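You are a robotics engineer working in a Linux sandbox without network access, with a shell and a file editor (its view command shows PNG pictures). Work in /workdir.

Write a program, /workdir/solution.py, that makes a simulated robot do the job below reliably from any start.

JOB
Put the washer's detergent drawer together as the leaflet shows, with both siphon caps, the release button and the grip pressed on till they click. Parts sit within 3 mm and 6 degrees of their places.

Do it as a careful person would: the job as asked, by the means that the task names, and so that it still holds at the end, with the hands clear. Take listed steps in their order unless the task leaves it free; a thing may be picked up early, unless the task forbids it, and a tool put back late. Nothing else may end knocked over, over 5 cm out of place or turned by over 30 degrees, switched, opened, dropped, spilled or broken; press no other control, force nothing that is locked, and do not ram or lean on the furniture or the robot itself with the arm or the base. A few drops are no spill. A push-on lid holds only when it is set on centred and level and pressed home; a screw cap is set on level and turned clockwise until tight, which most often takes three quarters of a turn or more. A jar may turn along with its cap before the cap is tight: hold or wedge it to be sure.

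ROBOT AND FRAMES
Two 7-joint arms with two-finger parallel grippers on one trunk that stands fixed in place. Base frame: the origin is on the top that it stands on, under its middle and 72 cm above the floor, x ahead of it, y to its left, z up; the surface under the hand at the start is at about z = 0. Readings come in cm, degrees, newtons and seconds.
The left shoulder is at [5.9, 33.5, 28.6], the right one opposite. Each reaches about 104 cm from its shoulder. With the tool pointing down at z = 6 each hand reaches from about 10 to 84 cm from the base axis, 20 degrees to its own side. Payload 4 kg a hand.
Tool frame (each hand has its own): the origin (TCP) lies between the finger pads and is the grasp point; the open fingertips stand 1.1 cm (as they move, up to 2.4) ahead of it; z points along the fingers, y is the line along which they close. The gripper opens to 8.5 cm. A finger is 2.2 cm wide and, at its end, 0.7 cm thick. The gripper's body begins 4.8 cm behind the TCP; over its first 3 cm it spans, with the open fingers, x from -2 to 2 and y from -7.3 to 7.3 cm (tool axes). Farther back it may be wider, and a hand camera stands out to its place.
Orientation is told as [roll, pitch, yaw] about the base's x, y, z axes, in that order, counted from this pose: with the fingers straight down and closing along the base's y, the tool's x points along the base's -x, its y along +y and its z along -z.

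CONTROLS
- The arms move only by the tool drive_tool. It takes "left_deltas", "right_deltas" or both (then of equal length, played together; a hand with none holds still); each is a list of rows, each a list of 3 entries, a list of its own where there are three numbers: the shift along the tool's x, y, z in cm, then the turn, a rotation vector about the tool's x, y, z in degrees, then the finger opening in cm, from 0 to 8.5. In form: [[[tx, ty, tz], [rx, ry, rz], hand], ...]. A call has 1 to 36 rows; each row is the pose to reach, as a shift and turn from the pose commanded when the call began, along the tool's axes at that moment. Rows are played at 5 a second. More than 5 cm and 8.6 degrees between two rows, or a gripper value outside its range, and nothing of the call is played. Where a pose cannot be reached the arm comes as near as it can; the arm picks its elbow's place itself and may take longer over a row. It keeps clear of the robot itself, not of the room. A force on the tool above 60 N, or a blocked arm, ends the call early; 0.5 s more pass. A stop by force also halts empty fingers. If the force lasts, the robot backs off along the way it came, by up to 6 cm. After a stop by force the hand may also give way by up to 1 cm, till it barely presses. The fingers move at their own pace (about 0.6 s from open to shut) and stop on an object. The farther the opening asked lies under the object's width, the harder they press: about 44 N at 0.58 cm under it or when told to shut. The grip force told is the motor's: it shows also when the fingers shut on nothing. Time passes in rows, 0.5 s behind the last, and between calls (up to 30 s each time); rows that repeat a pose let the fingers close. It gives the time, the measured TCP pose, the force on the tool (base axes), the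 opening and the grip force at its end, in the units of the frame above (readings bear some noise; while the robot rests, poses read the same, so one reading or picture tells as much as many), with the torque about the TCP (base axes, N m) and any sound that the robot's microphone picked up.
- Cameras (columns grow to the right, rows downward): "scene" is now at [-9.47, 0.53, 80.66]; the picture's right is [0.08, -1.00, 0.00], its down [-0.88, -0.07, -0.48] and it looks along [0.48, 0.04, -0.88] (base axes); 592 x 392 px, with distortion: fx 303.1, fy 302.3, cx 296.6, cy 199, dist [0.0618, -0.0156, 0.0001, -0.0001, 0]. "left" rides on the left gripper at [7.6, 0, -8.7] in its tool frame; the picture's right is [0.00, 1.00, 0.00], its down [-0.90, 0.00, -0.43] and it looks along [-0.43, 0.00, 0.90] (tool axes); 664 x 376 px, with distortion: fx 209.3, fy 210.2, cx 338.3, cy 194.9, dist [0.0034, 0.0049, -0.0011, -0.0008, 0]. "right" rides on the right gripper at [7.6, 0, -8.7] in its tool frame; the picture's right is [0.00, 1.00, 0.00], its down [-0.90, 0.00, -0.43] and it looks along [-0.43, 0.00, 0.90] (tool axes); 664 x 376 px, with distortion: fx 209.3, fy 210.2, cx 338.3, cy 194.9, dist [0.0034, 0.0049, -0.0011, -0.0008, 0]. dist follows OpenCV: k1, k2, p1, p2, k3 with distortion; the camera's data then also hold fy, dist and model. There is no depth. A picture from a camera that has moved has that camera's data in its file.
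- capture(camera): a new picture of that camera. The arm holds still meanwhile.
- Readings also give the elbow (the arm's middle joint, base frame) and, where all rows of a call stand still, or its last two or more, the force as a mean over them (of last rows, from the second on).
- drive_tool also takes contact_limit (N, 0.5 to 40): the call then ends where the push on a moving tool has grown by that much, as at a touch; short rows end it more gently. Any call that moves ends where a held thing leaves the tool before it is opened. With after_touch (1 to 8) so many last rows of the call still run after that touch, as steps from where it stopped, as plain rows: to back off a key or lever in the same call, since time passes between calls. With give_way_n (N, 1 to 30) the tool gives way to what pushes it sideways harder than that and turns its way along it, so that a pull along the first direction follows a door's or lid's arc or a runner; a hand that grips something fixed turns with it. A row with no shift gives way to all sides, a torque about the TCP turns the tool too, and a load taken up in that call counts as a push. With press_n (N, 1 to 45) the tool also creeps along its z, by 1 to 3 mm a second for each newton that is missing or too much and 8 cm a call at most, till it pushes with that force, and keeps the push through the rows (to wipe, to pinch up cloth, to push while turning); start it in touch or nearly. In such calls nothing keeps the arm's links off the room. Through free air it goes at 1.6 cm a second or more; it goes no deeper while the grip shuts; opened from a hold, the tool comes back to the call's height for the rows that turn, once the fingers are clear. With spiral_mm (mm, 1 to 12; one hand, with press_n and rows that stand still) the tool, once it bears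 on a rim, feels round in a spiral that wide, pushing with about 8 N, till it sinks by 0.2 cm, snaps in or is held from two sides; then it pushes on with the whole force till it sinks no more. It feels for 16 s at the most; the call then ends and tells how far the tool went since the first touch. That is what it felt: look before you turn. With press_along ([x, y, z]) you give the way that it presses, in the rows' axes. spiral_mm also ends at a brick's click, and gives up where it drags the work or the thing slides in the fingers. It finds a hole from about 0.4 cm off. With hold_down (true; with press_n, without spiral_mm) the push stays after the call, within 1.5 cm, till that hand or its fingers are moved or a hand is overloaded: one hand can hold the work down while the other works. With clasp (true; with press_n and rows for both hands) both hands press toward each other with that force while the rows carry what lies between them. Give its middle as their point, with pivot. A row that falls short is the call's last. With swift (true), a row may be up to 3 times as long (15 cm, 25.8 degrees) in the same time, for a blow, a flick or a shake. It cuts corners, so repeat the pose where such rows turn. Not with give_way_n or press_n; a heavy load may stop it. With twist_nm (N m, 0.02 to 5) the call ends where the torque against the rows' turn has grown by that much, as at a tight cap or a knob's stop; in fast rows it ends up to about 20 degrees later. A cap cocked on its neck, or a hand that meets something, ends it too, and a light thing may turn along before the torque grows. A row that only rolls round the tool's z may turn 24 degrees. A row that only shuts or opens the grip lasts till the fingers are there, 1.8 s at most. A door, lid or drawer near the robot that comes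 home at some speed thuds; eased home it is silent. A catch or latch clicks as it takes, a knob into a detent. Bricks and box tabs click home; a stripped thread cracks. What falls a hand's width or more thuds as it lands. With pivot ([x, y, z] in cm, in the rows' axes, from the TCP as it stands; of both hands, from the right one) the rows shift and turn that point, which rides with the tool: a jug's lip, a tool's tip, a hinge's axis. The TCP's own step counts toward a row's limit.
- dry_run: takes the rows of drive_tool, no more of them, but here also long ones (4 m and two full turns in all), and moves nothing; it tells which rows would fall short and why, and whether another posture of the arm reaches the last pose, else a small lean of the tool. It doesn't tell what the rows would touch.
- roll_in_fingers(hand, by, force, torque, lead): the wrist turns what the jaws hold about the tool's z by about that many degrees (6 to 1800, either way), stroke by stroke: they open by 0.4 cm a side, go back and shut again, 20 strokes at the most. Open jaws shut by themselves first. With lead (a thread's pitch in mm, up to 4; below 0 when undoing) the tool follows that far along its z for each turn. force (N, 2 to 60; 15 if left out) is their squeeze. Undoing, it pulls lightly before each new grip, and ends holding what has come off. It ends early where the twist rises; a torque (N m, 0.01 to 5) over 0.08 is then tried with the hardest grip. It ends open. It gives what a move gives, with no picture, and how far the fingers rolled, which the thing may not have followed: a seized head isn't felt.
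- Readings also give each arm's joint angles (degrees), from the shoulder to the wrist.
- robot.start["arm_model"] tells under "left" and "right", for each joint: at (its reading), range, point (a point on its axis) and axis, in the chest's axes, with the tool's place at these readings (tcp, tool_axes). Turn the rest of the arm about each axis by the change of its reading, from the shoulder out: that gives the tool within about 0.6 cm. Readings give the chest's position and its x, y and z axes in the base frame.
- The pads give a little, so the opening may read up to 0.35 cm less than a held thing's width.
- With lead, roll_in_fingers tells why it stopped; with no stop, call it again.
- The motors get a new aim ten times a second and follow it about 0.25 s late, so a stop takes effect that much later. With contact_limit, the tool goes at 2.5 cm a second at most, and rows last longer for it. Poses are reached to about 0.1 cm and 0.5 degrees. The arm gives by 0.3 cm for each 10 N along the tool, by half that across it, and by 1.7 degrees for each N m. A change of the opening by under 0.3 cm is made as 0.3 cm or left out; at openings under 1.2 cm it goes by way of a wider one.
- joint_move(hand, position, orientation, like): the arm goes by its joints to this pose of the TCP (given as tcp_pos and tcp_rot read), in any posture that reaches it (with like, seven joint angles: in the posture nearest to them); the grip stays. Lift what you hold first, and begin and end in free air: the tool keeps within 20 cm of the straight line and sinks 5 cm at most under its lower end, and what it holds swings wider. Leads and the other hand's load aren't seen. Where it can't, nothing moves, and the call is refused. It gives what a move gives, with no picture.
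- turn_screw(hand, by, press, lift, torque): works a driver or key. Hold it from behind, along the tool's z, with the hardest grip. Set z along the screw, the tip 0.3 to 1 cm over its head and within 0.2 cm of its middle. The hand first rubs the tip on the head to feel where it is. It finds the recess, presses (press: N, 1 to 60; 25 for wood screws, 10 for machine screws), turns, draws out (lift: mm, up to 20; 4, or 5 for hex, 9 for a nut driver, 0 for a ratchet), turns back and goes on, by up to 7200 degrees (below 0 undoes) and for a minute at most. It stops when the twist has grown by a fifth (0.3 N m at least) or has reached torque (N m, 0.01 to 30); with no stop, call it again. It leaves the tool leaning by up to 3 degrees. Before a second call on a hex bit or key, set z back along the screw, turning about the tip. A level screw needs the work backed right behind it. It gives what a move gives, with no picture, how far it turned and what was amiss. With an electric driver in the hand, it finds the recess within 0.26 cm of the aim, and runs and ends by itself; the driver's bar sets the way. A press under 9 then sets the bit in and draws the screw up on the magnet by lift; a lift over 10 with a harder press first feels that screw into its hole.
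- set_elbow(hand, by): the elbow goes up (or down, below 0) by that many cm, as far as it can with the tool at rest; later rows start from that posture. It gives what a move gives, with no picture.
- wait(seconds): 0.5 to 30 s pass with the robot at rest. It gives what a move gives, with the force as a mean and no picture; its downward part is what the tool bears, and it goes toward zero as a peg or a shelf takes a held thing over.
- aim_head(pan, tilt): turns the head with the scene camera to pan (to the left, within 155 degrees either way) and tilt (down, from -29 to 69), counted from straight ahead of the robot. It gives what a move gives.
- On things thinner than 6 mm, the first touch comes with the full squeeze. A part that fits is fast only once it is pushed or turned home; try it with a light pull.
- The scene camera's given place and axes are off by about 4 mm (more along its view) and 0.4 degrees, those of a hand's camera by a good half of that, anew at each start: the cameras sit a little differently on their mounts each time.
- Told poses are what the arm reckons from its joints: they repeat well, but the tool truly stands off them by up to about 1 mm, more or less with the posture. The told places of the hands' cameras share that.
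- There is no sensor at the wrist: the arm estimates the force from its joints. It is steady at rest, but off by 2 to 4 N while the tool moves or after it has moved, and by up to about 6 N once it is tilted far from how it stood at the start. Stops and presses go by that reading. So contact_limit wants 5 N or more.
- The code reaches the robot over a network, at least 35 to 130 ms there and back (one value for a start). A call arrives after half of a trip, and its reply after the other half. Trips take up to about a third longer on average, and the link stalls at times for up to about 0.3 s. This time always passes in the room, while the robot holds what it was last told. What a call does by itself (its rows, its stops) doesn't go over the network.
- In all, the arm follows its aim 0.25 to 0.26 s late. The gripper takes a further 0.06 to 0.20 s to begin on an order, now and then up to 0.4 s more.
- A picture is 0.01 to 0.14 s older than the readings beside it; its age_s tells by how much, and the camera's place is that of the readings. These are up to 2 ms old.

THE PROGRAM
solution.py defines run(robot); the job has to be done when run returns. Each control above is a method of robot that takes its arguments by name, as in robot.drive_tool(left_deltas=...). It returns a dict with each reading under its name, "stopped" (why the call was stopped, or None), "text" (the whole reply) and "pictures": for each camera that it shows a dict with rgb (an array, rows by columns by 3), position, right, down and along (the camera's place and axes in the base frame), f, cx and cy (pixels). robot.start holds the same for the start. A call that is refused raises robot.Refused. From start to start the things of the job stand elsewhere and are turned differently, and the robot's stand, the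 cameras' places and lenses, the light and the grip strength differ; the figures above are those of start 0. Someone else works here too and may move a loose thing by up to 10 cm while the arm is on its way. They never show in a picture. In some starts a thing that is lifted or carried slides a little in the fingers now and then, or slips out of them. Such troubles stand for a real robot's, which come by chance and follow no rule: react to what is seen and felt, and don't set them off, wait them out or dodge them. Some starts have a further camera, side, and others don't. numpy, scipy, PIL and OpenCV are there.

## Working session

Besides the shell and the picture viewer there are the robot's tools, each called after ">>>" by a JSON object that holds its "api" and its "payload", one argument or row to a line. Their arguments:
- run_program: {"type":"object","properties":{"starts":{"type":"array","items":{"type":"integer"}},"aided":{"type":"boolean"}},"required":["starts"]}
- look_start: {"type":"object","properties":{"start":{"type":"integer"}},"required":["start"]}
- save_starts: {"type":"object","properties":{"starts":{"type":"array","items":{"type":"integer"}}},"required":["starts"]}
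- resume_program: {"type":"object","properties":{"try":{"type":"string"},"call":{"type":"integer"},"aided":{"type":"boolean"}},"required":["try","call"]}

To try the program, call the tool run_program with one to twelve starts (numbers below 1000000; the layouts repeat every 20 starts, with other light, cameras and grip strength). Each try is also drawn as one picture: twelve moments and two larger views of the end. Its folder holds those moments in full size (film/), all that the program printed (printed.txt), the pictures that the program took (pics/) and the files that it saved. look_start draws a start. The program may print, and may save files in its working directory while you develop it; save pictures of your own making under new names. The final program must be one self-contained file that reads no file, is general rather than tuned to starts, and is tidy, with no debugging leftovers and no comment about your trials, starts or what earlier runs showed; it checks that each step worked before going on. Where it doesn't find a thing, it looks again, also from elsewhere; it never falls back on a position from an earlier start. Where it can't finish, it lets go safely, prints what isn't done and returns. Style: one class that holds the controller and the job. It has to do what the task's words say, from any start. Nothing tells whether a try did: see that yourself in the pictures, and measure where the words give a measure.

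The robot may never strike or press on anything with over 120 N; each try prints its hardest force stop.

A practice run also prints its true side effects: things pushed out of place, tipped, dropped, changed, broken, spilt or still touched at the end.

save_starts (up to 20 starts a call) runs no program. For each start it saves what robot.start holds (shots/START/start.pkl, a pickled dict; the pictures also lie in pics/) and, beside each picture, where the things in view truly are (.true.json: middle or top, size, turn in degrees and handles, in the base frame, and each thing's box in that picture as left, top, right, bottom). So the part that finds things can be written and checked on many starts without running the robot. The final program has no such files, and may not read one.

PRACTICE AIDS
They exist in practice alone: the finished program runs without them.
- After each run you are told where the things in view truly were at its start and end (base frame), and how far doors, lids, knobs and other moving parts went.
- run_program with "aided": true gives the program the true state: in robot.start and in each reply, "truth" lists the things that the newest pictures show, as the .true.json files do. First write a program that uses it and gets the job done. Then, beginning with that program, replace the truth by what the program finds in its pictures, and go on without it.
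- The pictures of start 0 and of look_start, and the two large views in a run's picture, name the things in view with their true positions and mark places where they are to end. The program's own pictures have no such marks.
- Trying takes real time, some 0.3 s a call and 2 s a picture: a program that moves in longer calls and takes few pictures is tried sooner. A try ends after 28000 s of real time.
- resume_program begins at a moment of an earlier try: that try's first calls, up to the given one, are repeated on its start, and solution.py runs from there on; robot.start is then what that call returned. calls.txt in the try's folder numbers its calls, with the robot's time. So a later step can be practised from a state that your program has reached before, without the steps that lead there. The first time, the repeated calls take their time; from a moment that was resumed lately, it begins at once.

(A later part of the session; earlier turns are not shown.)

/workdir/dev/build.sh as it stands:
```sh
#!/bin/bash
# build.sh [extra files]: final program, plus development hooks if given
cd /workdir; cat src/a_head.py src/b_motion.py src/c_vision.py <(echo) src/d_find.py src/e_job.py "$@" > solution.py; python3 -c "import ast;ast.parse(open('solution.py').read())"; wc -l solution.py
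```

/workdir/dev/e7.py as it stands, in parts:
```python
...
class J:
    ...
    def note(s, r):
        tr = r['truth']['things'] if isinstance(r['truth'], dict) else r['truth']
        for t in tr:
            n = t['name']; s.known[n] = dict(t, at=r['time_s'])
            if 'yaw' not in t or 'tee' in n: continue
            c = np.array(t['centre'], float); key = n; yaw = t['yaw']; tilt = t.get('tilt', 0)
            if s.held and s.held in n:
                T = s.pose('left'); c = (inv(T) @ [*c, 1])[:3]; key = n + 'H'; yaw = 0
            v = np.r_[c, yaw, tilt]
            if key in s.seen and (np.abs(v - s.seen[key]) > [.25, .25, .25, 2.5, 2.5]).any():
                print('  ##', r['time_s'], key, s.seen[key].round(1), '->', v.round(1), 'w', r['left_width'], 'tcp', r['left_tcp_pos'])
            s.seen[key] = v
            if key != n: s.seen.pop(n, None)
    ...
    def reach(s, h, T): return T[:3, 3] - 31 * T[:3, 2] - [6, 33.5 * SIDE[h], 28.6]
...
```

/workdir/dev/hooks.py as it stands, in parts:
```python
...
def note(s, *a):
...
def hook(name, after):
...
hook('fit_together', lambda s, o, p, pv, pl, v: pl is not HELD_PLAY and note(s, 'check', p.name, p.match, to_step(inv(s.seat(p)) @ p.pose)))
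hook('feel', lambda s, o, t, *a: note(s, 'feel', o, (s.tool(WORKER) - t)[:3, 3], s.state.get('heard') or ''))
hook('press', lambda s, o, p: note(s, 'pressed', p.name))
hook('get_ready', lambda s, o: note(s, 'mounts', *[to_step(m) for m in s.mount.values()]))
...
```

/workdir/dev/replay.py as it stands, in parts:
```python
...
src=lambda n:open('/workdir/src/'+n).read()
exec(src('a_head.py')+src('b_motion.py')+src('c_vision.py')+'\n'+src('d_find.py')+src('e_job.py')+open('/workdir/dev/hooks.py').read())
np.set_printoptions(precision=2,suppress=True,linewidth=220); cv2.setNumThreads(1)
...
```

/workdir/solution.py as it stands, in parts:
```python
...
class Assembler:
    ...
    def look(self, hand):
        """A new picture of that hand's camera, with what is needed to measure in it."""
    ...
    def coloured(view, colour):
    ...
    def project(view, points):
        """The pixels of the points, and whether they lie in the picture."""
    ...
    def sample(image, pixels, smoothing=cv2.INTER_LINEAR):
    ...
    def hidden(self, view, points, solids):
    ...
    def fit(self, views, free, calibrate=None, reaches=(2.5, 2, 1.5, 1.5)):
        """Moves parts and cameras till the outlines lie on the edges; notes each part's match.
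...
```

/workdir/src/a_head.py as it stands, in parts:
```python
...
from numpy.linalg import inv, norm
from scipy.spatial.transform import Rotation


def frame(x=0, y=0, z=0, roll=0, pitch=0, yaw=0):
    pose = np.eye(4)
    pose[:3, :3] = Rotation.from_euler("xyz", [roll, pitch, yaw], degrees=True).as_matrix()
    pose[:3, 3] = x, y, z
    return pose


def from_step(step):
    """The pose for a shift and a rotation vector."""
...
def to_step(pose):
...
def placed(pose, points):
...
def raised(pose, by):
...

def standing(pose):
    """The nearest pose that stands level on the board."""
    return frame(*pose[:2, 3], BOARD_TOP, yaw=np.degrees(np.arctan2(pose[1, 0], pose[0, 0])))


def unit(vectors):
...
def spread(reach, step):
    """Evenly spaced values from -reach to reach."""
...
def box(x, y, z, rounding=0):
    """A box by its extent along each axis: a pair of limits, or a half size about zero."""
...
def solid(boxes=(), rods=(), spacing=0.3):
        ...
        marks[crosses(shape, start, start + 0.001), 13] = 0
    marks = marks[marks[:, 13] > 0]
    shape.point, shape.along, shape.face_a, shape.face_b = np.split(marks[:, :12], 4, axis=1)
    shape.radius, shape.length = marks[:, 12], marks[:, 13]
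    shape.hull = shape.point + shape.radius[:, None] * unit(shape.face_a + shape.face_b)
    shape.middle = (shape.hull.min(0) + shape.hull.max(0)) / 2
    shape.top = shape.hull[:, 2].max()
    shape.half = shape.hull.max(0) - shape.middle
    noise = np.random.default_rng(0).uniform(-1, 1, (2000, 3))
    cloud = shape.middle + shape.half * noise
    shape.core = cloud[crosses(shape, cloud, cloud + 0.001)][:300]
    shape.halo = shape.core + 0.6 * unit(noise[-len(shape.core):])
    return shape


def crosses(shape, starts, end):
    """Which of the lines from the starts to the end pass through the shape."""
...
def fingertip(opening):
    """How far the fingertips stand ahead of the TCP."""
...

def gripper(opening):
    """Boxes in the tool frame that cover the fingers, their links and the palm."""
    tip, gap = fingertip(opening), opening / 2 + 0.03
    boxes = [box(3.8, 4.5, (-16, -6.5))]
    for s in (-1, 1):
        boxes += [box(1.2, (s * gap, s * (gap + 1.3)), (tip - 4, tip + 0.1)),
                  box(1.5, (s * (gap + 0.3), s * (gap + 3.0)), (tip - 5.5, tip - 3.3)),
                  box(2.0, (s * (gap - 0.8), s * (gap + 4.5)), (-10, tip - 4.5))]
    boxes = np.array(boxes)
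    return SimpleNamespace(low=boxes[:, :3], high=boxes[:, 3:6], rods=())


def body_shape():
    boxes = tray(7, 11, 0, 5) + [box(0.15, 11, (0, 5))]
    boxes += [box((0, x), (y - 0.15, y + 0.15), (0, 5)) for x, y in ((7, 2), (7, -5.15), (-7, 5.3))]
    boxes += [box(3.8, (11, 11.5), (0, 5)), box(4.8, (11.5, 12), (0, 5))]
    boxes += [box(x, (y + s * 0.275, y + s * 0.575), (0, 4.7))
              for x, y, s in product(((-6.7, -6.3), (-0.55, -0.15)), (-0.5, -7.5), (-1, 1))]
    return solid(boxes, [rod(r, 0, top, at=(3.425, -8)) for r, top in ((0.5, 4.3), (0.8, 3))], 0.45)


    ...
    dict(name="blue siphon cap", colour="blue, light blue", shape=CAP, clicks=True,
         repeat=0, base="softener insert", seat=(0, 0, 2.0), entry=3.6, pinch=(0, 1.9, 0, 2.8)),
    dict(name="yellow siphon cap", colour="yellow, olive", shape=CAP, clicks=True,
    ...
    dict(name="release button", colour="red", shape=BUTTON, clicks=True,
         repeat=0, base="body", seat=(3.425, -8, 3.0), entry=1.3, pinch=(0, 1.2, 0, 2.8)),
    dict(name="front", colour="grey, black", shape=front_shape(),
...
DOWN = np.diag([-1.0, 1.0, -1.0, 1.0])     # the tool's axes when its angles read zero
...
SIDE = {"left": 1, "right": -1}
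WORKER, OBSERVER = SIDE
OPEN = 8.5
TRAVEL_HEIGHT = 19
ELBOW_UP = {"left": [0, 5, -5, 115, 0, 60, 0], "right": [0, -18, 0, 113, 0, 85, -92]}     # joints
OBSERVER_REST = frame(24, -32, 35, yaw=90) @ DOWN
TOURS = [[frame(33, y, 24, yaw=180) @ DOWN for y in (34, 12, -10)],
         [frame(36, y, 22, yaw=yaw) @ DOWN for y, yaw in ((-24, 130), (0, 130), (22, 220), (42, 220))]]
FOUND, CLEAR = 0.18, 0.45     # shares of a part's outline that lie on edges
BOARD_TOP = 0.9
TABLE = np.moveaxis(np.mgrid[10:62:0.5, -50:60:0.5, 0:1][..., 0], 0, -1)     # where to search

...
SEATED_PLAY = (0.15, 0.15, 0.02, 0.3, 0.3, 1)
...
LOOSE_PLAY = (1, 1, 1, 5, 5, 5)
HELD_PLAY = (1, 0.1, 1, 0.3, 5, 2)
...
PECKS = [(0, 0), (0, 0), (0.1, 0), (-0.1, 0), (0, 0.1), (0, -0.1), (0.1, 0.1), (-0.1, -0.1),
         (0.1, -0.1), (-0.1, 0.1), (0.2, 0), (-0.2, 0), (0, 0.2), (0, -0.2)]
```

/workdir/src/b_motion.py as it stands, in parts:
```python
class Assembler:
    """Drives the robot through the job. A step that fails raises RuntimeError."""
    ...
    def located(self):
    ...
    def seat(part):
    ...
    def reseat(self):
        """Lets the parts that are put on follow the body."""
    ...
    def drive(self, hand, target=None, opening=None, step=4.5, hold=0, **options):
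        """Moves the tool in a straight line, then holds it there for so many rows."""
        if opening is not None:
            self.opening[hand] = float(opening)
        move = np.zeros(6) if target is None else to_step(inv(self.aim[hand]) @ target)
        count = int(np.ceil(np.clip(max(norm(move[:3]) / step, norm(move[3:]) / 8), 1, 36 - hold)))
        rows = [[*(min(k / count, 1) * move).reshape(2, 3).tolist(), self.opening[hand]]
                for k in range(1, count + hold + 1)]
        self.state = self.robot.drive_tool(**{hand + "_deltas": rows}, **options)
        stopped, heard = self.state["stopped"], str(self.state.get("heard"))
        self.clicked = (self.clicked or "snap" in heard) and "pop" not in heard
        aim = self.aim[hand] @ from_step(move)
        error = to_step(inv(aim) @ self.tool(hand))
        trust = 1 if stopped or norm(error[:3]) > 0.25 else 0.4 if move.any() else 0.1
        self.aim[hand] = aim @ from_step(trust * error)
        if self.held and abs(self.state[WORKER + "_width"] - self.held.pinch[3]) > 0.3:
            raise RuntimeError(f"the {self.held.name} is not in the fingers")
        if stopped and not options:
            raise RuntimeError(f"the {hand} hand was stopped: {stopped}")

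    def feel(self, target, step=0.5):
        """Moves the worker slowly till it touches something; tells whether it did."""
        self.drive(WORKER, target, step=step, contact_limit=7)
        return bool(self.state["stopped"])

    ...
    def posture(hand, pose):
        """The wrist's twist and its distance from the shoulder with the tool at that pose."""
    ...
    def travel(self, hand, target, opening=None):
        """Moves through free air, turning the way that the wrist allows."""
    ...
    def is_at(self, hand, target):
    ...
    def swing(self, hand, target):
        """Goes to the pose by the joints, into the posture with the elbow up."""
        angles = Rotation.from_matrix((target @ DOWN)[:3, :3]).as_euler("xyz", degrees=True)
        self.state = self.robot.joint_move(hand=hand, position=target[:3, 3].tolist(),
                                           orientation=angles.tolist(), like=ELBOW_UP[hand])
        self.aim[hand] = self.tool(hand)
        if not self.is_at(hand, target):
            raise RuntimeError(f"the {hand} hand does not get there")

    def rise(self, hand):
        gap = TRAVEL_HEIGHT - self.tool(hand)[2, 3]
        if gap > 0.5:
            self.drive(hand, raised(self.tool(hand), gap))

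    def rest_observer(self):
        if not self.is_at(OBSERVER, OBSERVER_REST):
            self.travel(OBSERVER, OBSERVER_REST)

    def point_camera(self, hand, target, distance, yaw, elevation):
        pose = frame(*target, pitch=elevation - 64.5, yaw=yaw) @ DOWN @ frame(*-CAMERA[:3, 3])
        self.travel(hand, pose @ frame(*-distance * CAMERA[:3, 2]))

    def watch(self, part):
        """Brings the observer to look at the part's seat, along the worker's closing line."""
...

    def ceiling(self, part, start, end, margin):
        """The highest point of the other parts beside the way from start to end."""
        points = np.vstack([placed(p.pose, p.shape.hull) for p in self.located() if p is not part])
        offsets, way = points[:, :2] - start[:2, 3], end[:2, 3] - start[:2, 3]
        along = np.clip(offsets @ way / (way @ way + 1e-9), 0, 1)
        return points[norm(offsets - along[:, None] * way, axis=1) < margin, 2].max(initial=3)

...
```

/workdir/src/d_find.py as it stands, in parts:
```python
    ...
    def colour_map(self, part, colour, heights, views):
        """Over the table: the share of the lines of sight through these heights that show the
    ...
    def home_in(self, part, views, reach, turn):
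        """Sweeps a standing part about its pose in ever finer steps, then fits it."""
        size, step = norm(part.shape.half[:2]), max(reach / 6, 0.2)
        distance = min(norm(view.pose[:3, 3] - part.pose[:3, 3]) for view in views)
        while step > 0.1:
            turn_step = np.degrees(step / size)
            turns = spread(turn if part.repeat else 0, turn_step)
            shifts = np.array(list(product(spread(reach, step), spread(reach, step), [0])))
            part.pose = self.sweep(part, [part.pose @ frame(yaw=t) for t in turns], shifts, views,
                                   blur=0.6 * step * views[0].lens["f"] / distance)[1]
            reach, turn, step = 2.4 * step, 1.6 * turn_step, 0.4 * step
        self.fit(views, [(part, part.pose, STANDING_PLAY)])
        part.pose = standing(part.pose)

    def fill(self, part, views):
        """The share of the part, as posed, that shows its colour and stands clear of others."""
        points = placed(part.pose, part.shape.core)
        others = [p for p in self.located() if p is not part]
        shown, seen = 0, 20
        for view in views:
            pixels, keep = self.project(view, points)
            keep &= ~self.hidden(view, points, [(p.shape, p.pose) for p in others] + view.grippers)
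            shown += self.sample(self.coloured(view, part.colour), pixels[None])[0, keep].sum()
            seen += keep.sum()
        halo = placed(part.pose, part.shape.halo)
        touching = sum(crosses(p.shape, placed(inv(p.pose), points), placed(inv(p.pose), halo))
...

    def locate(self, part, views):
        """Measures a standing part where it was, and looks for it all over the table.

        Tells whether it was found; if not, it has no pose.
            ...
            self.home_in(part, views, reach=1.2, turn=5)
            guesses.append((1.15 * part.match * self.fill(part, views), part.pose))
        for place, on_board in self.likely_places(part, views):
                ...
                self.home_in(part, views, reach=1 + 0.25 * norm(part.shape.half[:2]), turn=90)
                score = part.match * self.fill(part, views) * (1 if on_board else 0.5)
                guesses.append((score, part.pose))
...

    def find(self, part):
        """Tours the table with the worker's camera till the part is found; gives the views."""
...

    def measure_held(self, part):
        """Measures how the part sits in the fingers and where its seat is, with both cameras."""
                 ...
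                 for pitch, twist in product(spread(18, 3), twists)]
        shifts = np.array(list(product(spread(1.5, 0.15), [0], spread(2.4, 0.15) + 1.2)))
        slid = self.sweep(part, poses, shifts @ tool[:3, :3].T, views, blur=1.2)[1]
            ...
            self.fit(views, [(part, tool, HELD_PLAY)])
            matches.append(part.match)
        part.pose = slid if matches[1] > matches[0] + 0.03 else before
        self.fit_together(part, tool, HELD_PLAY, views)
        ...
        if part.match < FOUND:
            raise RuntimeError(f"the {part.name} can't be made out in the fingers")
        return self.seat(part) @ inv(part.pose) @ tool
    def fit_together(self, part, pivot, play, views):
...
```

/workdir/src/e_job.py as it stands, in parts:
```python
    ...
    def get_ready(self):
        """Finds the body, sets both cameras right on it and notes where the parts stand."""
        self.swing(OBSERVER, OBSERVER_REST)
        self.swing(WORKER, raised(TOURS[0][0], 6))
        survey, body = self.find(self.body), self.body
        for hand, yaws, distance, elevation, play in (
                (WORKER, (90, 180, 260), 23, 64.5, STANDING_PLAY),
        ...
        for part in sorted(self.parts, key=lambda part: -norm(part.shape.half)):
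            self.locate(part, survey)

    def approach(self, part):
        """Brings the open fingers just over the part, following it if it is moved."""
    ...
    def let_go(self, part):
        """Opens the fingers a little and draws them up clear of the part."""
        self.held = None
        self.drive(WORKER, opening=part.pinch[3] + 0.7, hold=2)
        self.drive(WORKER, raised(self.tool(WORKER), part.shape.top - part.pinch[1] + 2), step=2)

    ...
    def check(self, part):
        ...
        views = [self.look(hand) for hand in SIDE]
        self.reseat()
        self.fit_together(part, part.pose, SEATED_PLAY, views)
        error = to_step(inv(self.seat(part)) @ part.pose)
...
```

View /workdir/tmp/a.png

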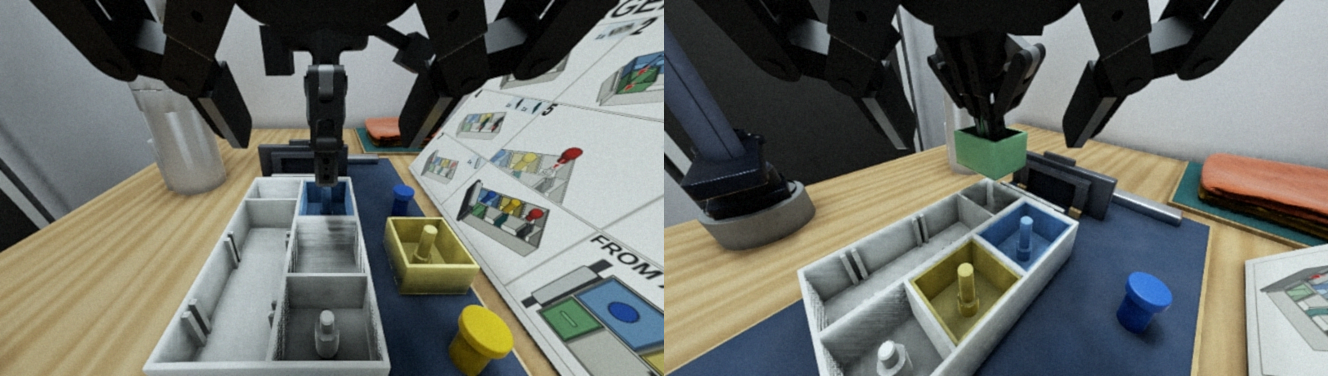

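```bash
cd /workdir && cp -r src src_v1 && python3 - <<'E'
def edit(p,*pairs):
    s=open(p).read()
    for a,b in pairs:
        assert s.count(a)>=1,(p,a)
        s=s.replace(a,b)
    open(p,'w').write(s)
def between(p,start,end,new):
    s=open(p).read(); a=s.index(start); b=s.index(end,a) if end else len(s)
    open(p,'w').write(s[:a]+new+s[b:])

H='src/a_head.py'
edit(H,
('''def standing(pose):''','''def at_height(pose, z):
    return raised(pose, z - pose[2, 3])


def backed(tool, by):
    return tool @ frame(z=-by)


def tilt(pose):
    """How far the pose's z axis is from the vertical, pointing up."""
    return np.degrees(np.arccos(np.clip(pose[2, 2], -1, 1)))


def standing(pose):'''),
('''    noise = np.random.default_rng(0).uniform(-1, 1, (2000, 3))
    cloud = shape.middle + shape.half * noise
    shape.core = cloud[crosses(shape, cloud, cloud + 0.001)][:300]
    shape.halo = shape.core + 0.6 * unit(noise[-len(shape.core):])
''','''    cloud = shape.middle + shape.half * NOISE
    shape.core = cloud[crosses(shape, cloud, cloud + 0.001)][:len(NOISE) // 5]
'''),
('''

def frame(x=0''','''
NOISE = np.random.default_rng(0).uniform(-1, 1, (5000, 3))


def frame(x=0'''),
('''def gripper(opening):
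    """Boxes in the tool frame that cover the fingers, their links and the palm."""''',
'''def gripper(opening, camera=False):
    """Boxes in the tool frame that cover the fingers, their links, the palm and the camera."""'''),
('''    boxes = [box(3.8, 4.5, (-16, -6.5))]
''','''    boxes = [box(3.8, 4.5, (-16, -6.5))] + camera * [box((-6, 10.5), 3, (-16, -7))]
'''),
('''def body_shape():''','''def covered(points, tool, opening):
    """How many of the points a hand at that pose would cover."""
    hand, points = gripper(opening, camera=True), placed(inv(tool), points)
    points = points[(points[:, 2] < 2.6) & (abs(points) < 16).all(1), None]
    return ((points > hand.low) & (points < hand.high)).all(2).any(1).sum()


def body_shape():'''),
("pinch=(0, 1.9, 0, 2.8)","pinch=(0, 2.8, 0, 2.8)"),("pinch=(0, 1.2, 0, 2.8)","pinch=(0, 1.6, 0, 2.8)"),
)
between(H,'OBSERVER_REST =','FOUND, CLEAR','''REST = {"left": frame(33, 34, 30, yaw=180) @ DOWN, "right": frame(24, -32, 35, yaw=90) @ DOWN}
MEETING = (37, -4, 21)     # where one hand passes a part to the other
WIDE_TOUR = [frame(33, y, 24, yaw=180) @ DOWN for y in (34, 12, -10)]
CLOSE_TOUR = [frame(x, y, 17, yaw=yaw) @ DOWN for x, yaw, ys in (
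    (33, 260, (-6, 10, 26, 40)), (35, 180, (32, 16, 0, -16)), (33, 100, (-22, -6, 10, 26))) for y in ys]
''')

B='src/b_motion.py'
edit(B,
('''        self.held = None
        self.clicked = False
''','''        self.held = {}     # for a hand that holds something: its width
        self.clicked = False
        self.spot = None     # a free place on the board
        self.chance = np.random.default_rng(0)
'''),
('''        if self.held and abs(self.state[WORKER + "_width"] - self.held.pinch[3]) > 0.3:
            raise RuntimeError(f"the {self.held.name} is not in the fingers")
''','''        self.check_hold()
'''),
('''    def feel(self, target, step=0.5):
        """Moves the worker slowly till it touches something; tells whether it did."""
        self.drive(WORKER, target, step=step, contact_limit=7)
''','''    def check_hold(self):
        for hand, width in self.held.items():
            if abs(self.state[hand + "_width"] - width) > 0.35:
                del self.held[hand]
                raise RuntimeError(f"it slipped out of the {hand} hand")

    def feel(self, hand, target, step=0.5):
        """Moves the hand slowly till it touches something; tells whether it did."""
        self.drive(hand, target, step=step, contact_limit=7)
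'''),
('''        self.aim[hand] = self.tool(hand)
        if not self.is_at''','''        self.aim[hand] = self.tool(hand)
        self.check_hold()
        if not self.is_at'''),
)
between(B,'    def rise(self','    def point_camera','''    def rise(self, hand):
        if self.tool(hand)[2, 3] < TRAVEL_HEIGHT - 0.5:
            self.drive(hand, at_height(self.tool(hand), TRAVEL_HEIGHT))

    def rest(self, hand):
        if not self.is_at(hand, REST[hand]):
            self.travel(hand, REST[hand])

''')
between(B,'    def ceiling',None,'''    def grasp(self, hand, target, width):
        """Moves the fingers along their axis round something of that width and shuts them."""
        self.drive(hand, opening=min(width + 1.5, OPEN), hold=1)
        self.drive(hand, backed(target, norm((self.tool(hand) - target)[:3, 3]) - 0.4))
        if self.feel(hand, target) and norm((self.tool(hand) - target)[:3, 3]) > 0.4:
            raise RuntimeError("the fingers met something on their way")
        self.drive(hand, opening=0, hold=3)
        if abs(self.state[hand + "_width"] - width) > min(0.2 + 0.1 * width, 0.6):
            raise RuntimeError("the fingers missed it")
        self.held[hand] = self.state[hand + "_width"]

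    def let_go(self, hand, distance):
        """Opens the fingers a little and draws them back."""
        self.held.pop(hand, None)
        self.drive(hand, opening=min(self.state[hand + "_width"] + 0.7, OPEN), hold=2)
        self.drive(hand, backed(self.tool(hand), distance), step=2)

    def set_down(self, hand, pose):
        """Puts what the hand holds on the free spot, with the tool turned like that pose."""
        above = frame(*self.spot[:2] - pose[:2, 3]) @ at_height(pose, TRAVEL_HEIGHT)
        self.swing(hand, above)
        self.feel(hand, at_height(above, BOARD_TOP + 1))
        self.let_go(hand, 6)
        self.rise(hand)

    # ---------------------------------------------------------------- planning

    def obstacles(self, part):
        return np.vstack([placed(p.pose, p.shape.hull) for p in self.located() if p is not part])

    def ceiling(self, part, start, end, margin):
        """The highest point of the other parts beside the way from start to end."""
        points = self.obstacles(part)
        offsets, way = points[:, :2] - start[:2, 3], end[:2, 3] - start[:2, 3]
        along = np.clip(offsets @ way / (way @ way + 1e-9), 0, 1)
        return points[norm(offsets - along[:, None] * way, axis=1) < margin, 2].max(initial=3)

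    def strain(self, hand, pose):
        """How awkward a pose is for that arm."""
        twist, distance = self.posture(hand, pose)
        return (max(0, abs(twist) - 60) / 60) ** 2 + (max(0, 28 - distance) / 1.5) ** 2

    @staticmethod
    def pinches(part):
        """The part's own pinch in all ways: a turn of the part, the tool's pose in it, a cost."""
        y, z, hand_turn, width = part.pinch
        for turn, flip, lean in product(range(0, 360, part.repeat or 30), (0, 180), (0, -15, 15)):
            grasp = frame(0, y, z + fingertip(width) + abs(lean) / 75, 0, lean, hand_turn + flip)
            yield frame(yaw=turn), grasp @ DOWN, abs(lean) / 45

    def plan_grasp(self, part):
        """Chooses the pinch that suits the arm best, both at the part and at its seat."""
        plans, obstacles = [], self.obstacles(part)
        for turn, grasp, cost in self.pinches(part):
            here, there = part.pose @ turn @ grasp, self.seat(part) @ grasp
            cost += self.strain(WORKER, here) + self.strain(WORKER, there)
            cost += 0.1 * covered(obstacles, here, part.pinch[3] + 1.5)
            cost += (norm(to_step(inv(here) @ there)[3:])
                     + 0.2 * norm(to_step(inv(here) @ self.tool(WORKER))[3:])) / 500
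            plans.append((cost, part.pose @ turn, grasp))
        _, part.pose, part.grasp = min(plans, key=lambda plan: plan[0])

    def holds(self, part):
        """Ways to take a fallen part from above: a cost, the tool's pose and the width."""
        points = placed(part.pose, np.vstack([part.shape.core, part.shape.hull]))
        obstacles, axes = np.vstack([points, self.obstacles(part)]), part.pose[:3, :3].T
        if not part.repeat:
            axes = unit(np.array([axes[2], np.cross(axes[2], (0, 0, 1))]))
        for (x, y, z), lean, _ in product([*axes, *-axes], (0, -20, 20), range(50)):
            if abs(z) > 0.55:
                continue
            tips = frame(*self.chance.choice(points), *np.degrees([np.arcsin(z), 0, np.arctan2(-x, y)]))
            tips = tips @ frame(pitch=lean) @ DOWN
            tips = at_height(tips, max(tips[2, 3] - 1, points[:, 2].min() + abs(lean) / 50 + abs(z)))
            local = placed(inv(tips), points)
            local = local[(abs(local[:, 0]) < 1.1) & (local[:, 2] < 0)]
            if len(local) < 10 or np.ptp(local[:, 1]) > OPEN - 1.2:
                continue
            ends = local[:, 1].min(), local[:, 1].max()
            one, other = (local[abs(local[:, 1] - end) < 0.12].mean(0) for end in ends)
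            tool, width = tips @ frame(0, np.mean(ends), -fingertip(np.ptp(ends))), np.ptp(ends)
            cost = self.strain(WORKER, tool) + abs(lean) / 45 + 0.1 * covered(obstacles, tool, width + 1.5)
            cost += 0.2 / max(-max(one[2], other[2]), 0.02) + norm((one - other)[::2]) + abs(one + other)[0]
            yield cost + 0.1 * norm(tips[:2, 3] - points[:, :2].mean(0)), tool, width

    def plan_handover(self, part):
        """Chooses the worker's hold on a fallen part, its width, the observer's pinch and the
        part's pose as it is passed; that is None if the hands can't both be at it."""
        plans = []
        for cost, tool, width in sorted(self.holds(part), key=lambda hold: hold[0])[:40]:
            hold, hand = inv(part.pose) @ tool, gripper(width + 1.5, camera=True)
            points = hand.low + (hand.high - hand.low) * (0.5 + 0.6 * NOISE[:150, None])
            points = placed(hold, points.reshape(-1, 3))
            plans.append((cost + 6, hold, width, None, None))
            for turn, pinch, extra in self.pinches(part):
                ways = hold[:3, 2], (turn @ pinch)[:3, 2]
                apart, down = norm(np.subtract(*ways)) / 2, norm(np.add(*ways)) / 2 + 0.02
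                meeting = frame(*MEETING)
                meeting[:3, :3] = Rotation.align_vectors([(0, -apart, -down), (0, apart, -down)], ways)[0].as_matrix()
                meeting = meeting @ frame(*-part.shape.middle)
                extra += 0.5 * covered(points, turn @ pinch, part.pinch[3] + 1.5)
                extra += 0.2 * (self.strain(WORKER, meeting @ hold) + self.strain(OBSERVER, meeting @ turn @ pinch))
                plans.append((cost + extra, hold, width, turn @ pinch, meeting))
        if not plans:
            raise RuntimeError("it can't be taken as it lies")
        return min(plans, key=lambda plan: plan[0])[1:]

''')

D='src/d_find.py'
edit(D,("        part.pose = standing(part.pose)\n\n    def fill","\n    def fill"))
between(D,'    def fill','    def locate','''    def likeness(self, part, views):
        """The match of a fitted part, lessened as far as its inside does not show its colour."""
        points = placed(part.pose, part.shape.core[:300])
        solids = [(p.shape, p.pose) for p in self.located() if p is not part]
        shown, seen = 0, 20
        for view in views:
            pixels, keep = self.project(view, points)
            keep &= ~self.hidden(view, points, solids + view.grippers)
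            shown += self.sample(self.coloured(view, part.colour), pixels[None])[0, keep].sum()
            seen += keep.sum()
        return part.match * min(1, 0.2 + shown / seen)

    def apart(self, part, gap):
        """1 if the part, as posed, keeps that gap from the others; 0 if much of it does not."""
        points = placed(part.pose, part.shape.core)
        ends = points + gap * unit(NOISE[:len(points)])
        near = sum(crosses(p.shape, placed(inv(p.pose), points), placed(inv(p.pose), ends))
                   for p in self.located() if p is not part and part is not self.body)
        return max(0, 1 - 4 * np.mean(near))

''')
edit(D,
("1.15 * part.match * self.fill(part, views)","1.15 * self.likeness(part, views)"),
("score = part.match * self.fill(part, views) * (1 if on_board else 0.5)","score = self.likeness(part, views) * self.apart(part, 0.6) * (1 if on_board else 0.5)"),
('''        self.reseat()
        twists''','''        self.body.pose = standing(self.body.pose)
        self.reseat()
        twists'''),
("matches.append(part.match)","matches.append(self.likeness(part, views))"),
("matches[1] > matches[0] + 0.03","matches[1] > 1.1 * matches[0]"),
("spread(2.4, 0.15) + 1.2","spread(2.1, 0.15) + 1.5"),
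('''raise RuntimeError(f"the {part.name} can't be made out in the fingers")''','''raise RuntimeError("it can't be made out in the fingers")'''),
)
between(D,'    def find(self','    def measure_held','''    def tour(self, poses):
        views = []
        self.rise(WORKER)
        for pose in poses:
            self.travel(WORKER, pose, OPEN)
            views.append(self.look(WORKER))
        return views

    def find_body(self):
        for poses in (WIDE_TOUR, CLOSE_TOUR):
            views = self.tour(poses)
            if self.locate(self.body, views):
                self.reseat()
                return views
        raise RuntimeError("the body was not found")

    def note_free_spot(self, views):
        """Notes the widest bare place on the board that both hands reach."""
        bare = np.uint8(self.colour_map(None, "board", [BOARD_TOP], views) > 0.4)
        room = cv2.distanceTransform(bare, cv2.DIST_L2, 5) / 2
        room -= 0.15 * norm(TABLE[..., :2] - (30, 0), axis=2)
        self.spot = TABLE[np.unravel_index(room.argmax(), room.shape)]

    def colour_volume(self, part, views):
        """For each cell of the space over the table: how far all views show the part's colour."""
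        cells, shown, seen = SPACE.reshape(-1, 3), 0, 1
        solids = [(p.shape, p.pose) for p in self.located() if p is not part]
        for view in views:
            near = np.flatnonzero(norm(cells[:, :2] - view.pose[:2, 3], axis=1) < 24)
            pixels, inside = self.project(view, cells[near])
            near, (u, v) = near[inside], np.int32(pixels[inside].round()).T
            free = ~self.hidden(view, cells[near], solids + view.grippers)
            colour = self.coloured(view, part.colour)[v, u]
            shown = shown + np.bincount(near, free * colour, len(cells))
            seen = seen + np.bincount(near, free, len(cells))
        return np.float32(shown / seen).reshape(SPACE.shape[:3]) ** 2

    def tumble(self, part, volume, count=3000):
        """Tries the part in the volume at random, ever more finely; gives its best poses."""
        shape = part.shape
        shell = NOISE[:100] / abs(NOISE[:100]).max(1, keepdims=True) * (shape.half + 1)
        points = np.vstack([shape.core[:100] - shape.middle, shell])
        weights = np.repeat([0.01, -0.006], 100)
        size = norm(shape.half)
        blobs = gaussian_filter(volume, 0.7 * size) - gaussian_filter(volume, 1.5 * size)
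        odds = np.float64(blobs.clip(1e-6).ravel()) ** 2
        places = self.chance.choice(SPACE.reshape(-1, 3), count, p=odds / odds.sum())
        turns, scores = Rotation.random(count, self.chance).as_matrix(), np.full(count, -1.0)
        for scale in np.geomspace(1.5, 0.1, 60):
            shifts, spins = self.chance.normal(0, scale / 2, (2, count, 3))
            tried = places + shifts, Rotation.from_rotvec(1.5 * spins / size).as_matrix() @ turns
            cells = (points @ tried[1].swapaxes(1, 2) + tried[0][:, None] - SPACE[0, 0, 0]) * 2
            results = map_coordinates(volume, np.moveaxis(cells, 2, 0), order=1) @ weights
            better = results > scores
            places[better], turns[better], scores[better] = (v[better] for v in (*tried, results))
        poses = []
        for k in np.argsort(-scores)[:1000]:
            pose = frame(*places[k] - turns[k] @ shape.middle)
            pose[:3, :3] = turns[k]
            if len(poses) < 40 and not any(self.alike(part, pose, other, 1, 20) for other in poses):
                poses.append(pose)
        return poses

    @staticmethod
    def alike(part, one, other, distance, angle):
        """Whether two poses of the part are the same, apart from turns that don't show."""
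        error = inv(one) @ other
        across = {0: 1, 180: abs(error[0, 0]), 360: error[0, 0]}[part.repeat]
        return norm(error[:3, 3]) < distance and min(across, error[2, 2]) > np.cos(np.radians(angle))

    def search(self, part):
        """Looks for a lost part from close by, wherever and however it may lie."""
        part.pose, views = None, self.tour(CLOSE_TOUR)
        self.note_free_spot(views)
        guesses = [(FOUND, None)]
        for part.pose in [self.seat(part)] + self.tumble(part, self.colour_volume(part, views)):
            middle = part.pose @ frame(*part.shape.middle)
            near = sorted(views, key=lambda view: norm(view.pose[:3, 3] - middle[:3, 3]))[:5]
            self.fit(near, [(part, middle, LOOSE_PLAY)], reaches=(6, 4, 3, 2, 1.5, 1.5))
            guesses.append((self.likeness(part, near) * self.apart(part, 0.01), part.pose))
        part.match, part.pose = max(guesses, key=lambda guess: guess[0])
        if part.pose is None:
            raise RuntimeError("it was not found")

''')
edit(H,("from scipy.spatial","from scipy.ndimage import gaussian_filter, map_coordinates\nfrom scipy.spatial"),
("TABLE = np.moveaxis(np.mgrid[10:62:0.5, -50:60:0.5, 0:1][..., 0], 0, -1)     # where to search",
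 "SPACE = np.moveaxis(np.mgrid[10:56:0.5, -36:56:0.5, 0:12:0.5], 0, -1)     # where to search\nTABLE = SPACE[:, :, 0]"))

J='src/e_job.py'
edit(J,('''        self.swing(OBSERVER, OBSERVER_REST)
        self.swing(WORKER, raised(TOURS[0][0], 6))
        survey, body = self.find(self.body), self.body
''','''        for hand in (OBSERVER, WORKER):
            self.swing(hand, REST[hand])
        survey, body = self.find_body(), self.body
'''),('''            self.locate(part, survey)
''','''            self.locate(part, survey)
        self.note_free_spot(survey)
'''))
between(J,'    def approach',None,'''    def come_over(self, part, target):
        """Brings the open hand to where its fingers point at the target from just above."""
        top = max(self.ceiling(part, target, target, 7.5), placed(part.pose, part.shape.hull)[:, 2].max())
        above = backed(target, (target[2, 3] - top - 3.2) / target[2, 2])
        self.rise(WORKER)
        self.travel(WORKER, at_height(above, TRAVEL_HEIGHT), OPEN)
        self.drive(WORKER, above)

    def stand_up(self, part):
        """Takes a fallen part as it lies and passes it to the other hand, which stands it up."""
        hold, width, pinch, meeting = self.plan_handover(part)
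        self.come_over(part, part.pose @ hold)
        self.grasp(WORKER, part.pose @ hold, width)
        self.rise(WORKER)
        if meeting is None:
            self.set_down(WORKER, self.tool(WORKER))
            raise RuntimeError("it had to be laid on a free place first")
        self.swing(WORKER, meeting @ hold)
        self.swing(OBSERVER, backed(meeting @ pinch, 8))
        part.pose = meeting
        self.fit([self.look(hand) for hand in SIDE], [(part, meeting @ hold, HELD_PLAY)], reaches=(5, 4, 3, 2, 1.5))
        self.grasp(OBSERVER, part.pose @ pinch, part.pinch[3])
        self.let_go(WORKER, 8)
        self.swing(WORKER, REST[WORKER])
        poses = [frame(*self.spot, yaw=turn) @ standing(frame() @ np.diag([1, 1, 1, 1])) for turn in range(0, 360, part.repeat or 30)]
        part.pose = min(poses, key=lambda pose: self.strain(OBSERVER, pose @ pinch))
        part.pose = frame(*self.spot[:2] - (part.pose @ pinch)[:2, 3]) @ part.pose
        self.set_down(OBSERVER, part.pose @ pinch)
        self.rest(OBSERVER)

    def pick(self, part):
        """Comes over the part, following it if it is moved, takes it and lifts it."""
        self.plan_grasp(part)
        for _ in range(5):
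            before = part.pose @ part.grasp
            self.come_over(part, before)
            if not self.locate(part, [self.look(WORKER)]):
                raise RuntimeError("it is not where it was")
            self.plan_grasp(part)
            change = to_step(inv(before) @ part.pose @ part.grasp)
            if norm(change[:3]) < 1 and norm(change[3:]) < 10:
                break
        else:
            raise RuntimeError("it can't be measured")
        self.grasp(WORKER, part.pose @ part.grasp, part.pinch[3])
        part.slide = to_step(inv(self.tool(WORKER)) @ part.pose @ part.grasp) * (1, 0, 1, 0, 0, 0)
        self.drive(WORKER, part.pose @ frame(z=2) @ part.grasp, step=1)

    def carry(self, part):
        """Takes the part over its seat, low, but clear of the others even if it slides."""
        start, end = part.pose, self.seat(part)
        height = self.ceiling(part, start, end, norm(part.shape.half[:2]) + 1.5) + 3
        self.drive(WORKER, at_height(start, max(height, start[2, 3] + 3)) @ part.grasp, step=3)
        self.drive(WORKER, at_height(end, height) @ part.grasp)
        self.watch(part)

    def insert(self, part):
        """Lowers the part till it rests on its seat; where it meets a rim, it tries anew."""
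        goal = self.measure_held(part)
        self.drive(WORKER, at_height(goal, self.tool(WORKER)[2, 3]))
        for peck in PECKS:
            self.feel(WORKER, raised(goal, part.entry + 0.8), step=1)
            goal = self.measure_held(part)
            aside = frame(*self.seat(part)[:3, :2] @ peck) @ goal
            self.drive(WORKER, raised(aside, part.entry + 0.35))
            touched = (self.feel(WORKER, raised(aside, part.entry - 0.6), step=0.25)
                       or self.feel(WORKER, raised(aside, -0.6)))
            if self.clicked or touched and abs(self.tool(WORKER)[2, 3] - goal[2, 3]) < 0.45:
                return
            self.drive(WORKER, raised(self.tool(WORKER), 0.5))
            self.drive(WORKER, raised(aside, part.entry + 1.2), step=1.5)
        raise RuntimeError("it does not go in")

    def press(self, part):
        """Presses on the part's top with the shut fingertips, harder till it clicks."""
        tips = self.seat(part) @ frame(z=part.shape.top)
        tips[:3, :3] = (self.seat(part) @ part.grasp)[:3, :3]
        target = backed(tips, fingertip(0))
        self.drive(WORKER, raised(target, 1.2), opening=0, hold=3)
        self.feel(WORKER, raised(target, -0.5), step=0.25)
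        for force in (25, 35, 45):
            if not self.clicked:
                self.drive(WORKER, hold=8, press_n=force,
                           press_along=(-self.tool(WORKER)[2, :3]).tolist())
        self.drive(WORKER, raised(target, 3), step=1.5)
        if not self.clicked:
            raise RuntimeError("it did not click")

    def check(self, part):
        """Looks whether the part sits on its seat."""
        self.drive(WORKER, opening=OPEN, hold=2)
        views = [self.look(hand) for hand in SIDE]
        part.pose = self.seat(part)
        self.fit_together(part, part.pose, SEATED_PLAY, views)
        if self.likeness(part, views) < FOUND or not self.alike(part, self.seat(part), part.pose, 0.5, 6):
            raise RuntimeError("it is not on its seat")

    def put_on(self, part):
        self.rest(OBSERVER)
        if self.body.pose is None:
            self.find_body()
        if part.pose is None:
            self.search(part)
        if self.alike(part, self.seat(part), part.pose, 0.5, 6):
            self.plan_grasp(part)
            self.come_over(part, self.seat(part) @ part.grasp)
        else:
            if tilt(part.pose) > 25:
                self.stand_up(part)
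            self.pick(part)
            self.carry(part)
            self.insert(part)
            self.let_go(WORKER, part.shape.top - part.pinch[1] + 2)
        if not part.clicks:
            self.check(part)
        elif not self.clicked:
            self.press(part)
        part.seated = True
        self.reseat()
        self.rise(WORKER)

    def free_hands(self):
        """Frees both hands after a failed step; what they still hold goes on the free spot."""
        for hand in SIDE:
            if hand not in self.held or len(self.held) > 1:
                self.let_go(hand, 3 if self.tool(hand)[2, 3] < 25 else 0)
                self.rise(hand)
                self.swing(hand, REST[hand])
        for hand in list(self.held):
            self.rise(hand)
            self.set_down(hand, frame(yaw=180) @ DOWN)

    def assemble(self):
        self.get_ready()
        for part in self.parts:
            self.clicked = False
            for _ in range(6):
                try:
                    self.free_hands() if _ else None
                    self.put_on(part)
                    break
                except (RuntimeError, self.robot.Refused) as trouble:
                    print(f"Trouble with the {part.name}: {trouble}.")
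                    part.pose = None
            else:
                raise RuntimeError(f"the {part.name} could not be put on")

    def run(self):
        try:
            self.assemble()
            print("The drawer is put together.")
        except (RuntimeError, self.robot.Refused) as trouble:
            missing = ", ".join(part.name for part in self.parts if not part.seated)
            print(f"Not done, as {trouble}. Not put on: {missing}.")
            self.free_hands()
        self.rest(OBSERVER)


def run(robot):
    Assembler(robot).run()
''')
edit(J,("[frame(*self.spot, yaw=turn) @ standing(frame() @ np.diag([1, 1, 1, 1])) for turn","[frame(*self.spot[:2], BOARD_TOP, yaw=turn) for turn"))
edit('dev/hooks.py',
("hook('feel', lambda s, o, t, *a: note(s, 'feel', o, (s.tool(WORKER) - t)[:3, 3]","hook('feel', lambda s, o, h, t, *a: note(s, 'feel', o, (s.tool(h) - t)[:3, 3]"),
("hook('press',","""hook('search', lambda s, o, p: note(s, 'search', p.name, p.match, 'middle', placed(p.pose, p.shape.middle), 'up', p.pose[:3, 2], 'x', p.pose[:3, 0], 'spot', s.spot[:2]))
hook('plan_handover', lambda s, o, p: note(s, 'handover', 'width', o[1], 'hold', o[0][:3, 3], o[0][:3, 2], o[0][:3, 1], *(() if o[2] is None else ('pinch', o[2][:3, 2], o[2][:3, 1]))))
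hook('stand_up', lambda s, o, p: note(s, 'stood up', p.name))
hook('press',"""))
E
cat > dev/drops.py <<'E'


# ---- stress test: every part is let fall once
_carry = Assembler.carry
def carry(s, part):
    if getattr(part, 'dropped', False) or part.name not in DROP: return _carry(s, part)
    part.dropped = True
    rng = np.random.default_rng(int(abs(s.robot.start['left_tcp_pos'][0] * 100)) + 7 * s.parts.index(part) + SEED)
    start, end = part.pose, s.seat(part)
    height = s.ceiling(part, start, end, norm(part.shape.half[:2]) + 1.5) + 3
    s.drive(WORKER, at_height(start, height) @ part.grasp, step=3)
    if MODE == 'way':
        share = rng.uniform(0, 1.1); pose = at_height(frame(*min(share, 1) * (end - start)[:3, 3]) @ start, height)
        rows = [[[*map(float, to_step(inv(s.aim[WORKER]) @ pose @ part.grasp)[:3] * k / 10)], [0, 0, 0], 0.0 if k < 7 else 5.0] for k in range(1, 13)]
        s.held.clear(); s.state = s.robot.drive_tool(left_deltas=rows); s.aim[WORKER] = s.tool(WORKER); s.opening[WORKER] = 5.0
    else:
        pose = frame(rng.uniform(27, 33), rng.uniform(-8, -4), height + 1) @ frame(yaw=rng.uniform(-40, 40) + np.degrees(np.arctan2(start[1, 0], start[0, 0])))
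        s.drive(WORKER, pose @ part.grasp)
        axis = rng.uniform(0, 2 * np.pi); tool = pose @ part.grasp; lean = from_step(np.r_[0, 0, 0, np.cos(axis), np.sin(axis), 0] * 35)
        s.drive(WORKER, at_height(tool @ lean, 13)); s.held.clear(); s.drive(WORKER, opening=min(part.pinch[3] + 3, 8), hold=2)
    raise RuntimeError('let fall')
Assembler.carry = carry
def assemble(s):
    s.get_ready()
    for part in s.parts:
        if part.name not in DROP and not ALL or part.base is not s.body and not part.base.seated: continue
        s.clicked = False
        for k in range(TRIES):
            try:
                if k: s.free_hands()
                s.put_on(part); break
            except (RuntimeError, s.robot.Refused) as trouble:
                print(f"{part.name}: {str(trouble)[:150]}."); part.pose = None
        else: s.free_hands()
        print(part.name, 'SEATED' if part.seated else 'FAILED')
Assembler.assemble = assemble
E
cat > tmp/cfg.py <<'E'
DROP = ['softener insert', 'prewash insert', 'blue siphon cap', 'liquid gate', 'outlet grid', 'front']; ALL = False; MODE = 'tilt'; SEED = 0; TRIES = 3
E
dev/build.sh dev/hooks.py dev/drops.py tmp/cfg.py && python3 -m pyflakes solution.py 2>/dev/null | head; python3 - <<'E'
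import time
exec(open('/workdir/solution.py').read())
class R: start={h+k:v for h in SIDE for k,v in (('_tcp_pos',[30,0,30]),('_tcp_rot',[0,0,180]))}
s=Assembler(R); s.body.pose=frame(27,13.5,.9); np.set_printoptions(precision=2,suppress=True,linewidth=200)
for p in s.parts[:1]+s.parts[2:4]+s.parts[5:6]+s.parts[7:]:
    for r in ((90,0),(0,90),(180,0)):
        P=frame(30,-7,0,*r,30); P=raised(P,.9-placed(P,p.shape.hull)[:,2].min()); p.pose=P; t=time.time()
        h,w,b,m=s.plan_handover(p); print(p.name[:8],r,'w %.2f'%w,'tcp',h[:3,3],'z',h[:3,2],'y',h[:3,1],'B',None if b is None else (b[:3,2],b[:3,1]),'%.1f s'%(time.time()-t))
    p.pose=None
E
```

```text
1153 solution.pyTraceback (most recent call last):
  File "<stdin>", line 8, in <module>
  File "<string>", line 1096, in g
  File "<string>", line 1103, in <lambda>
  File "<string>", line 1089, in note
KeyError: 'time_s'
```

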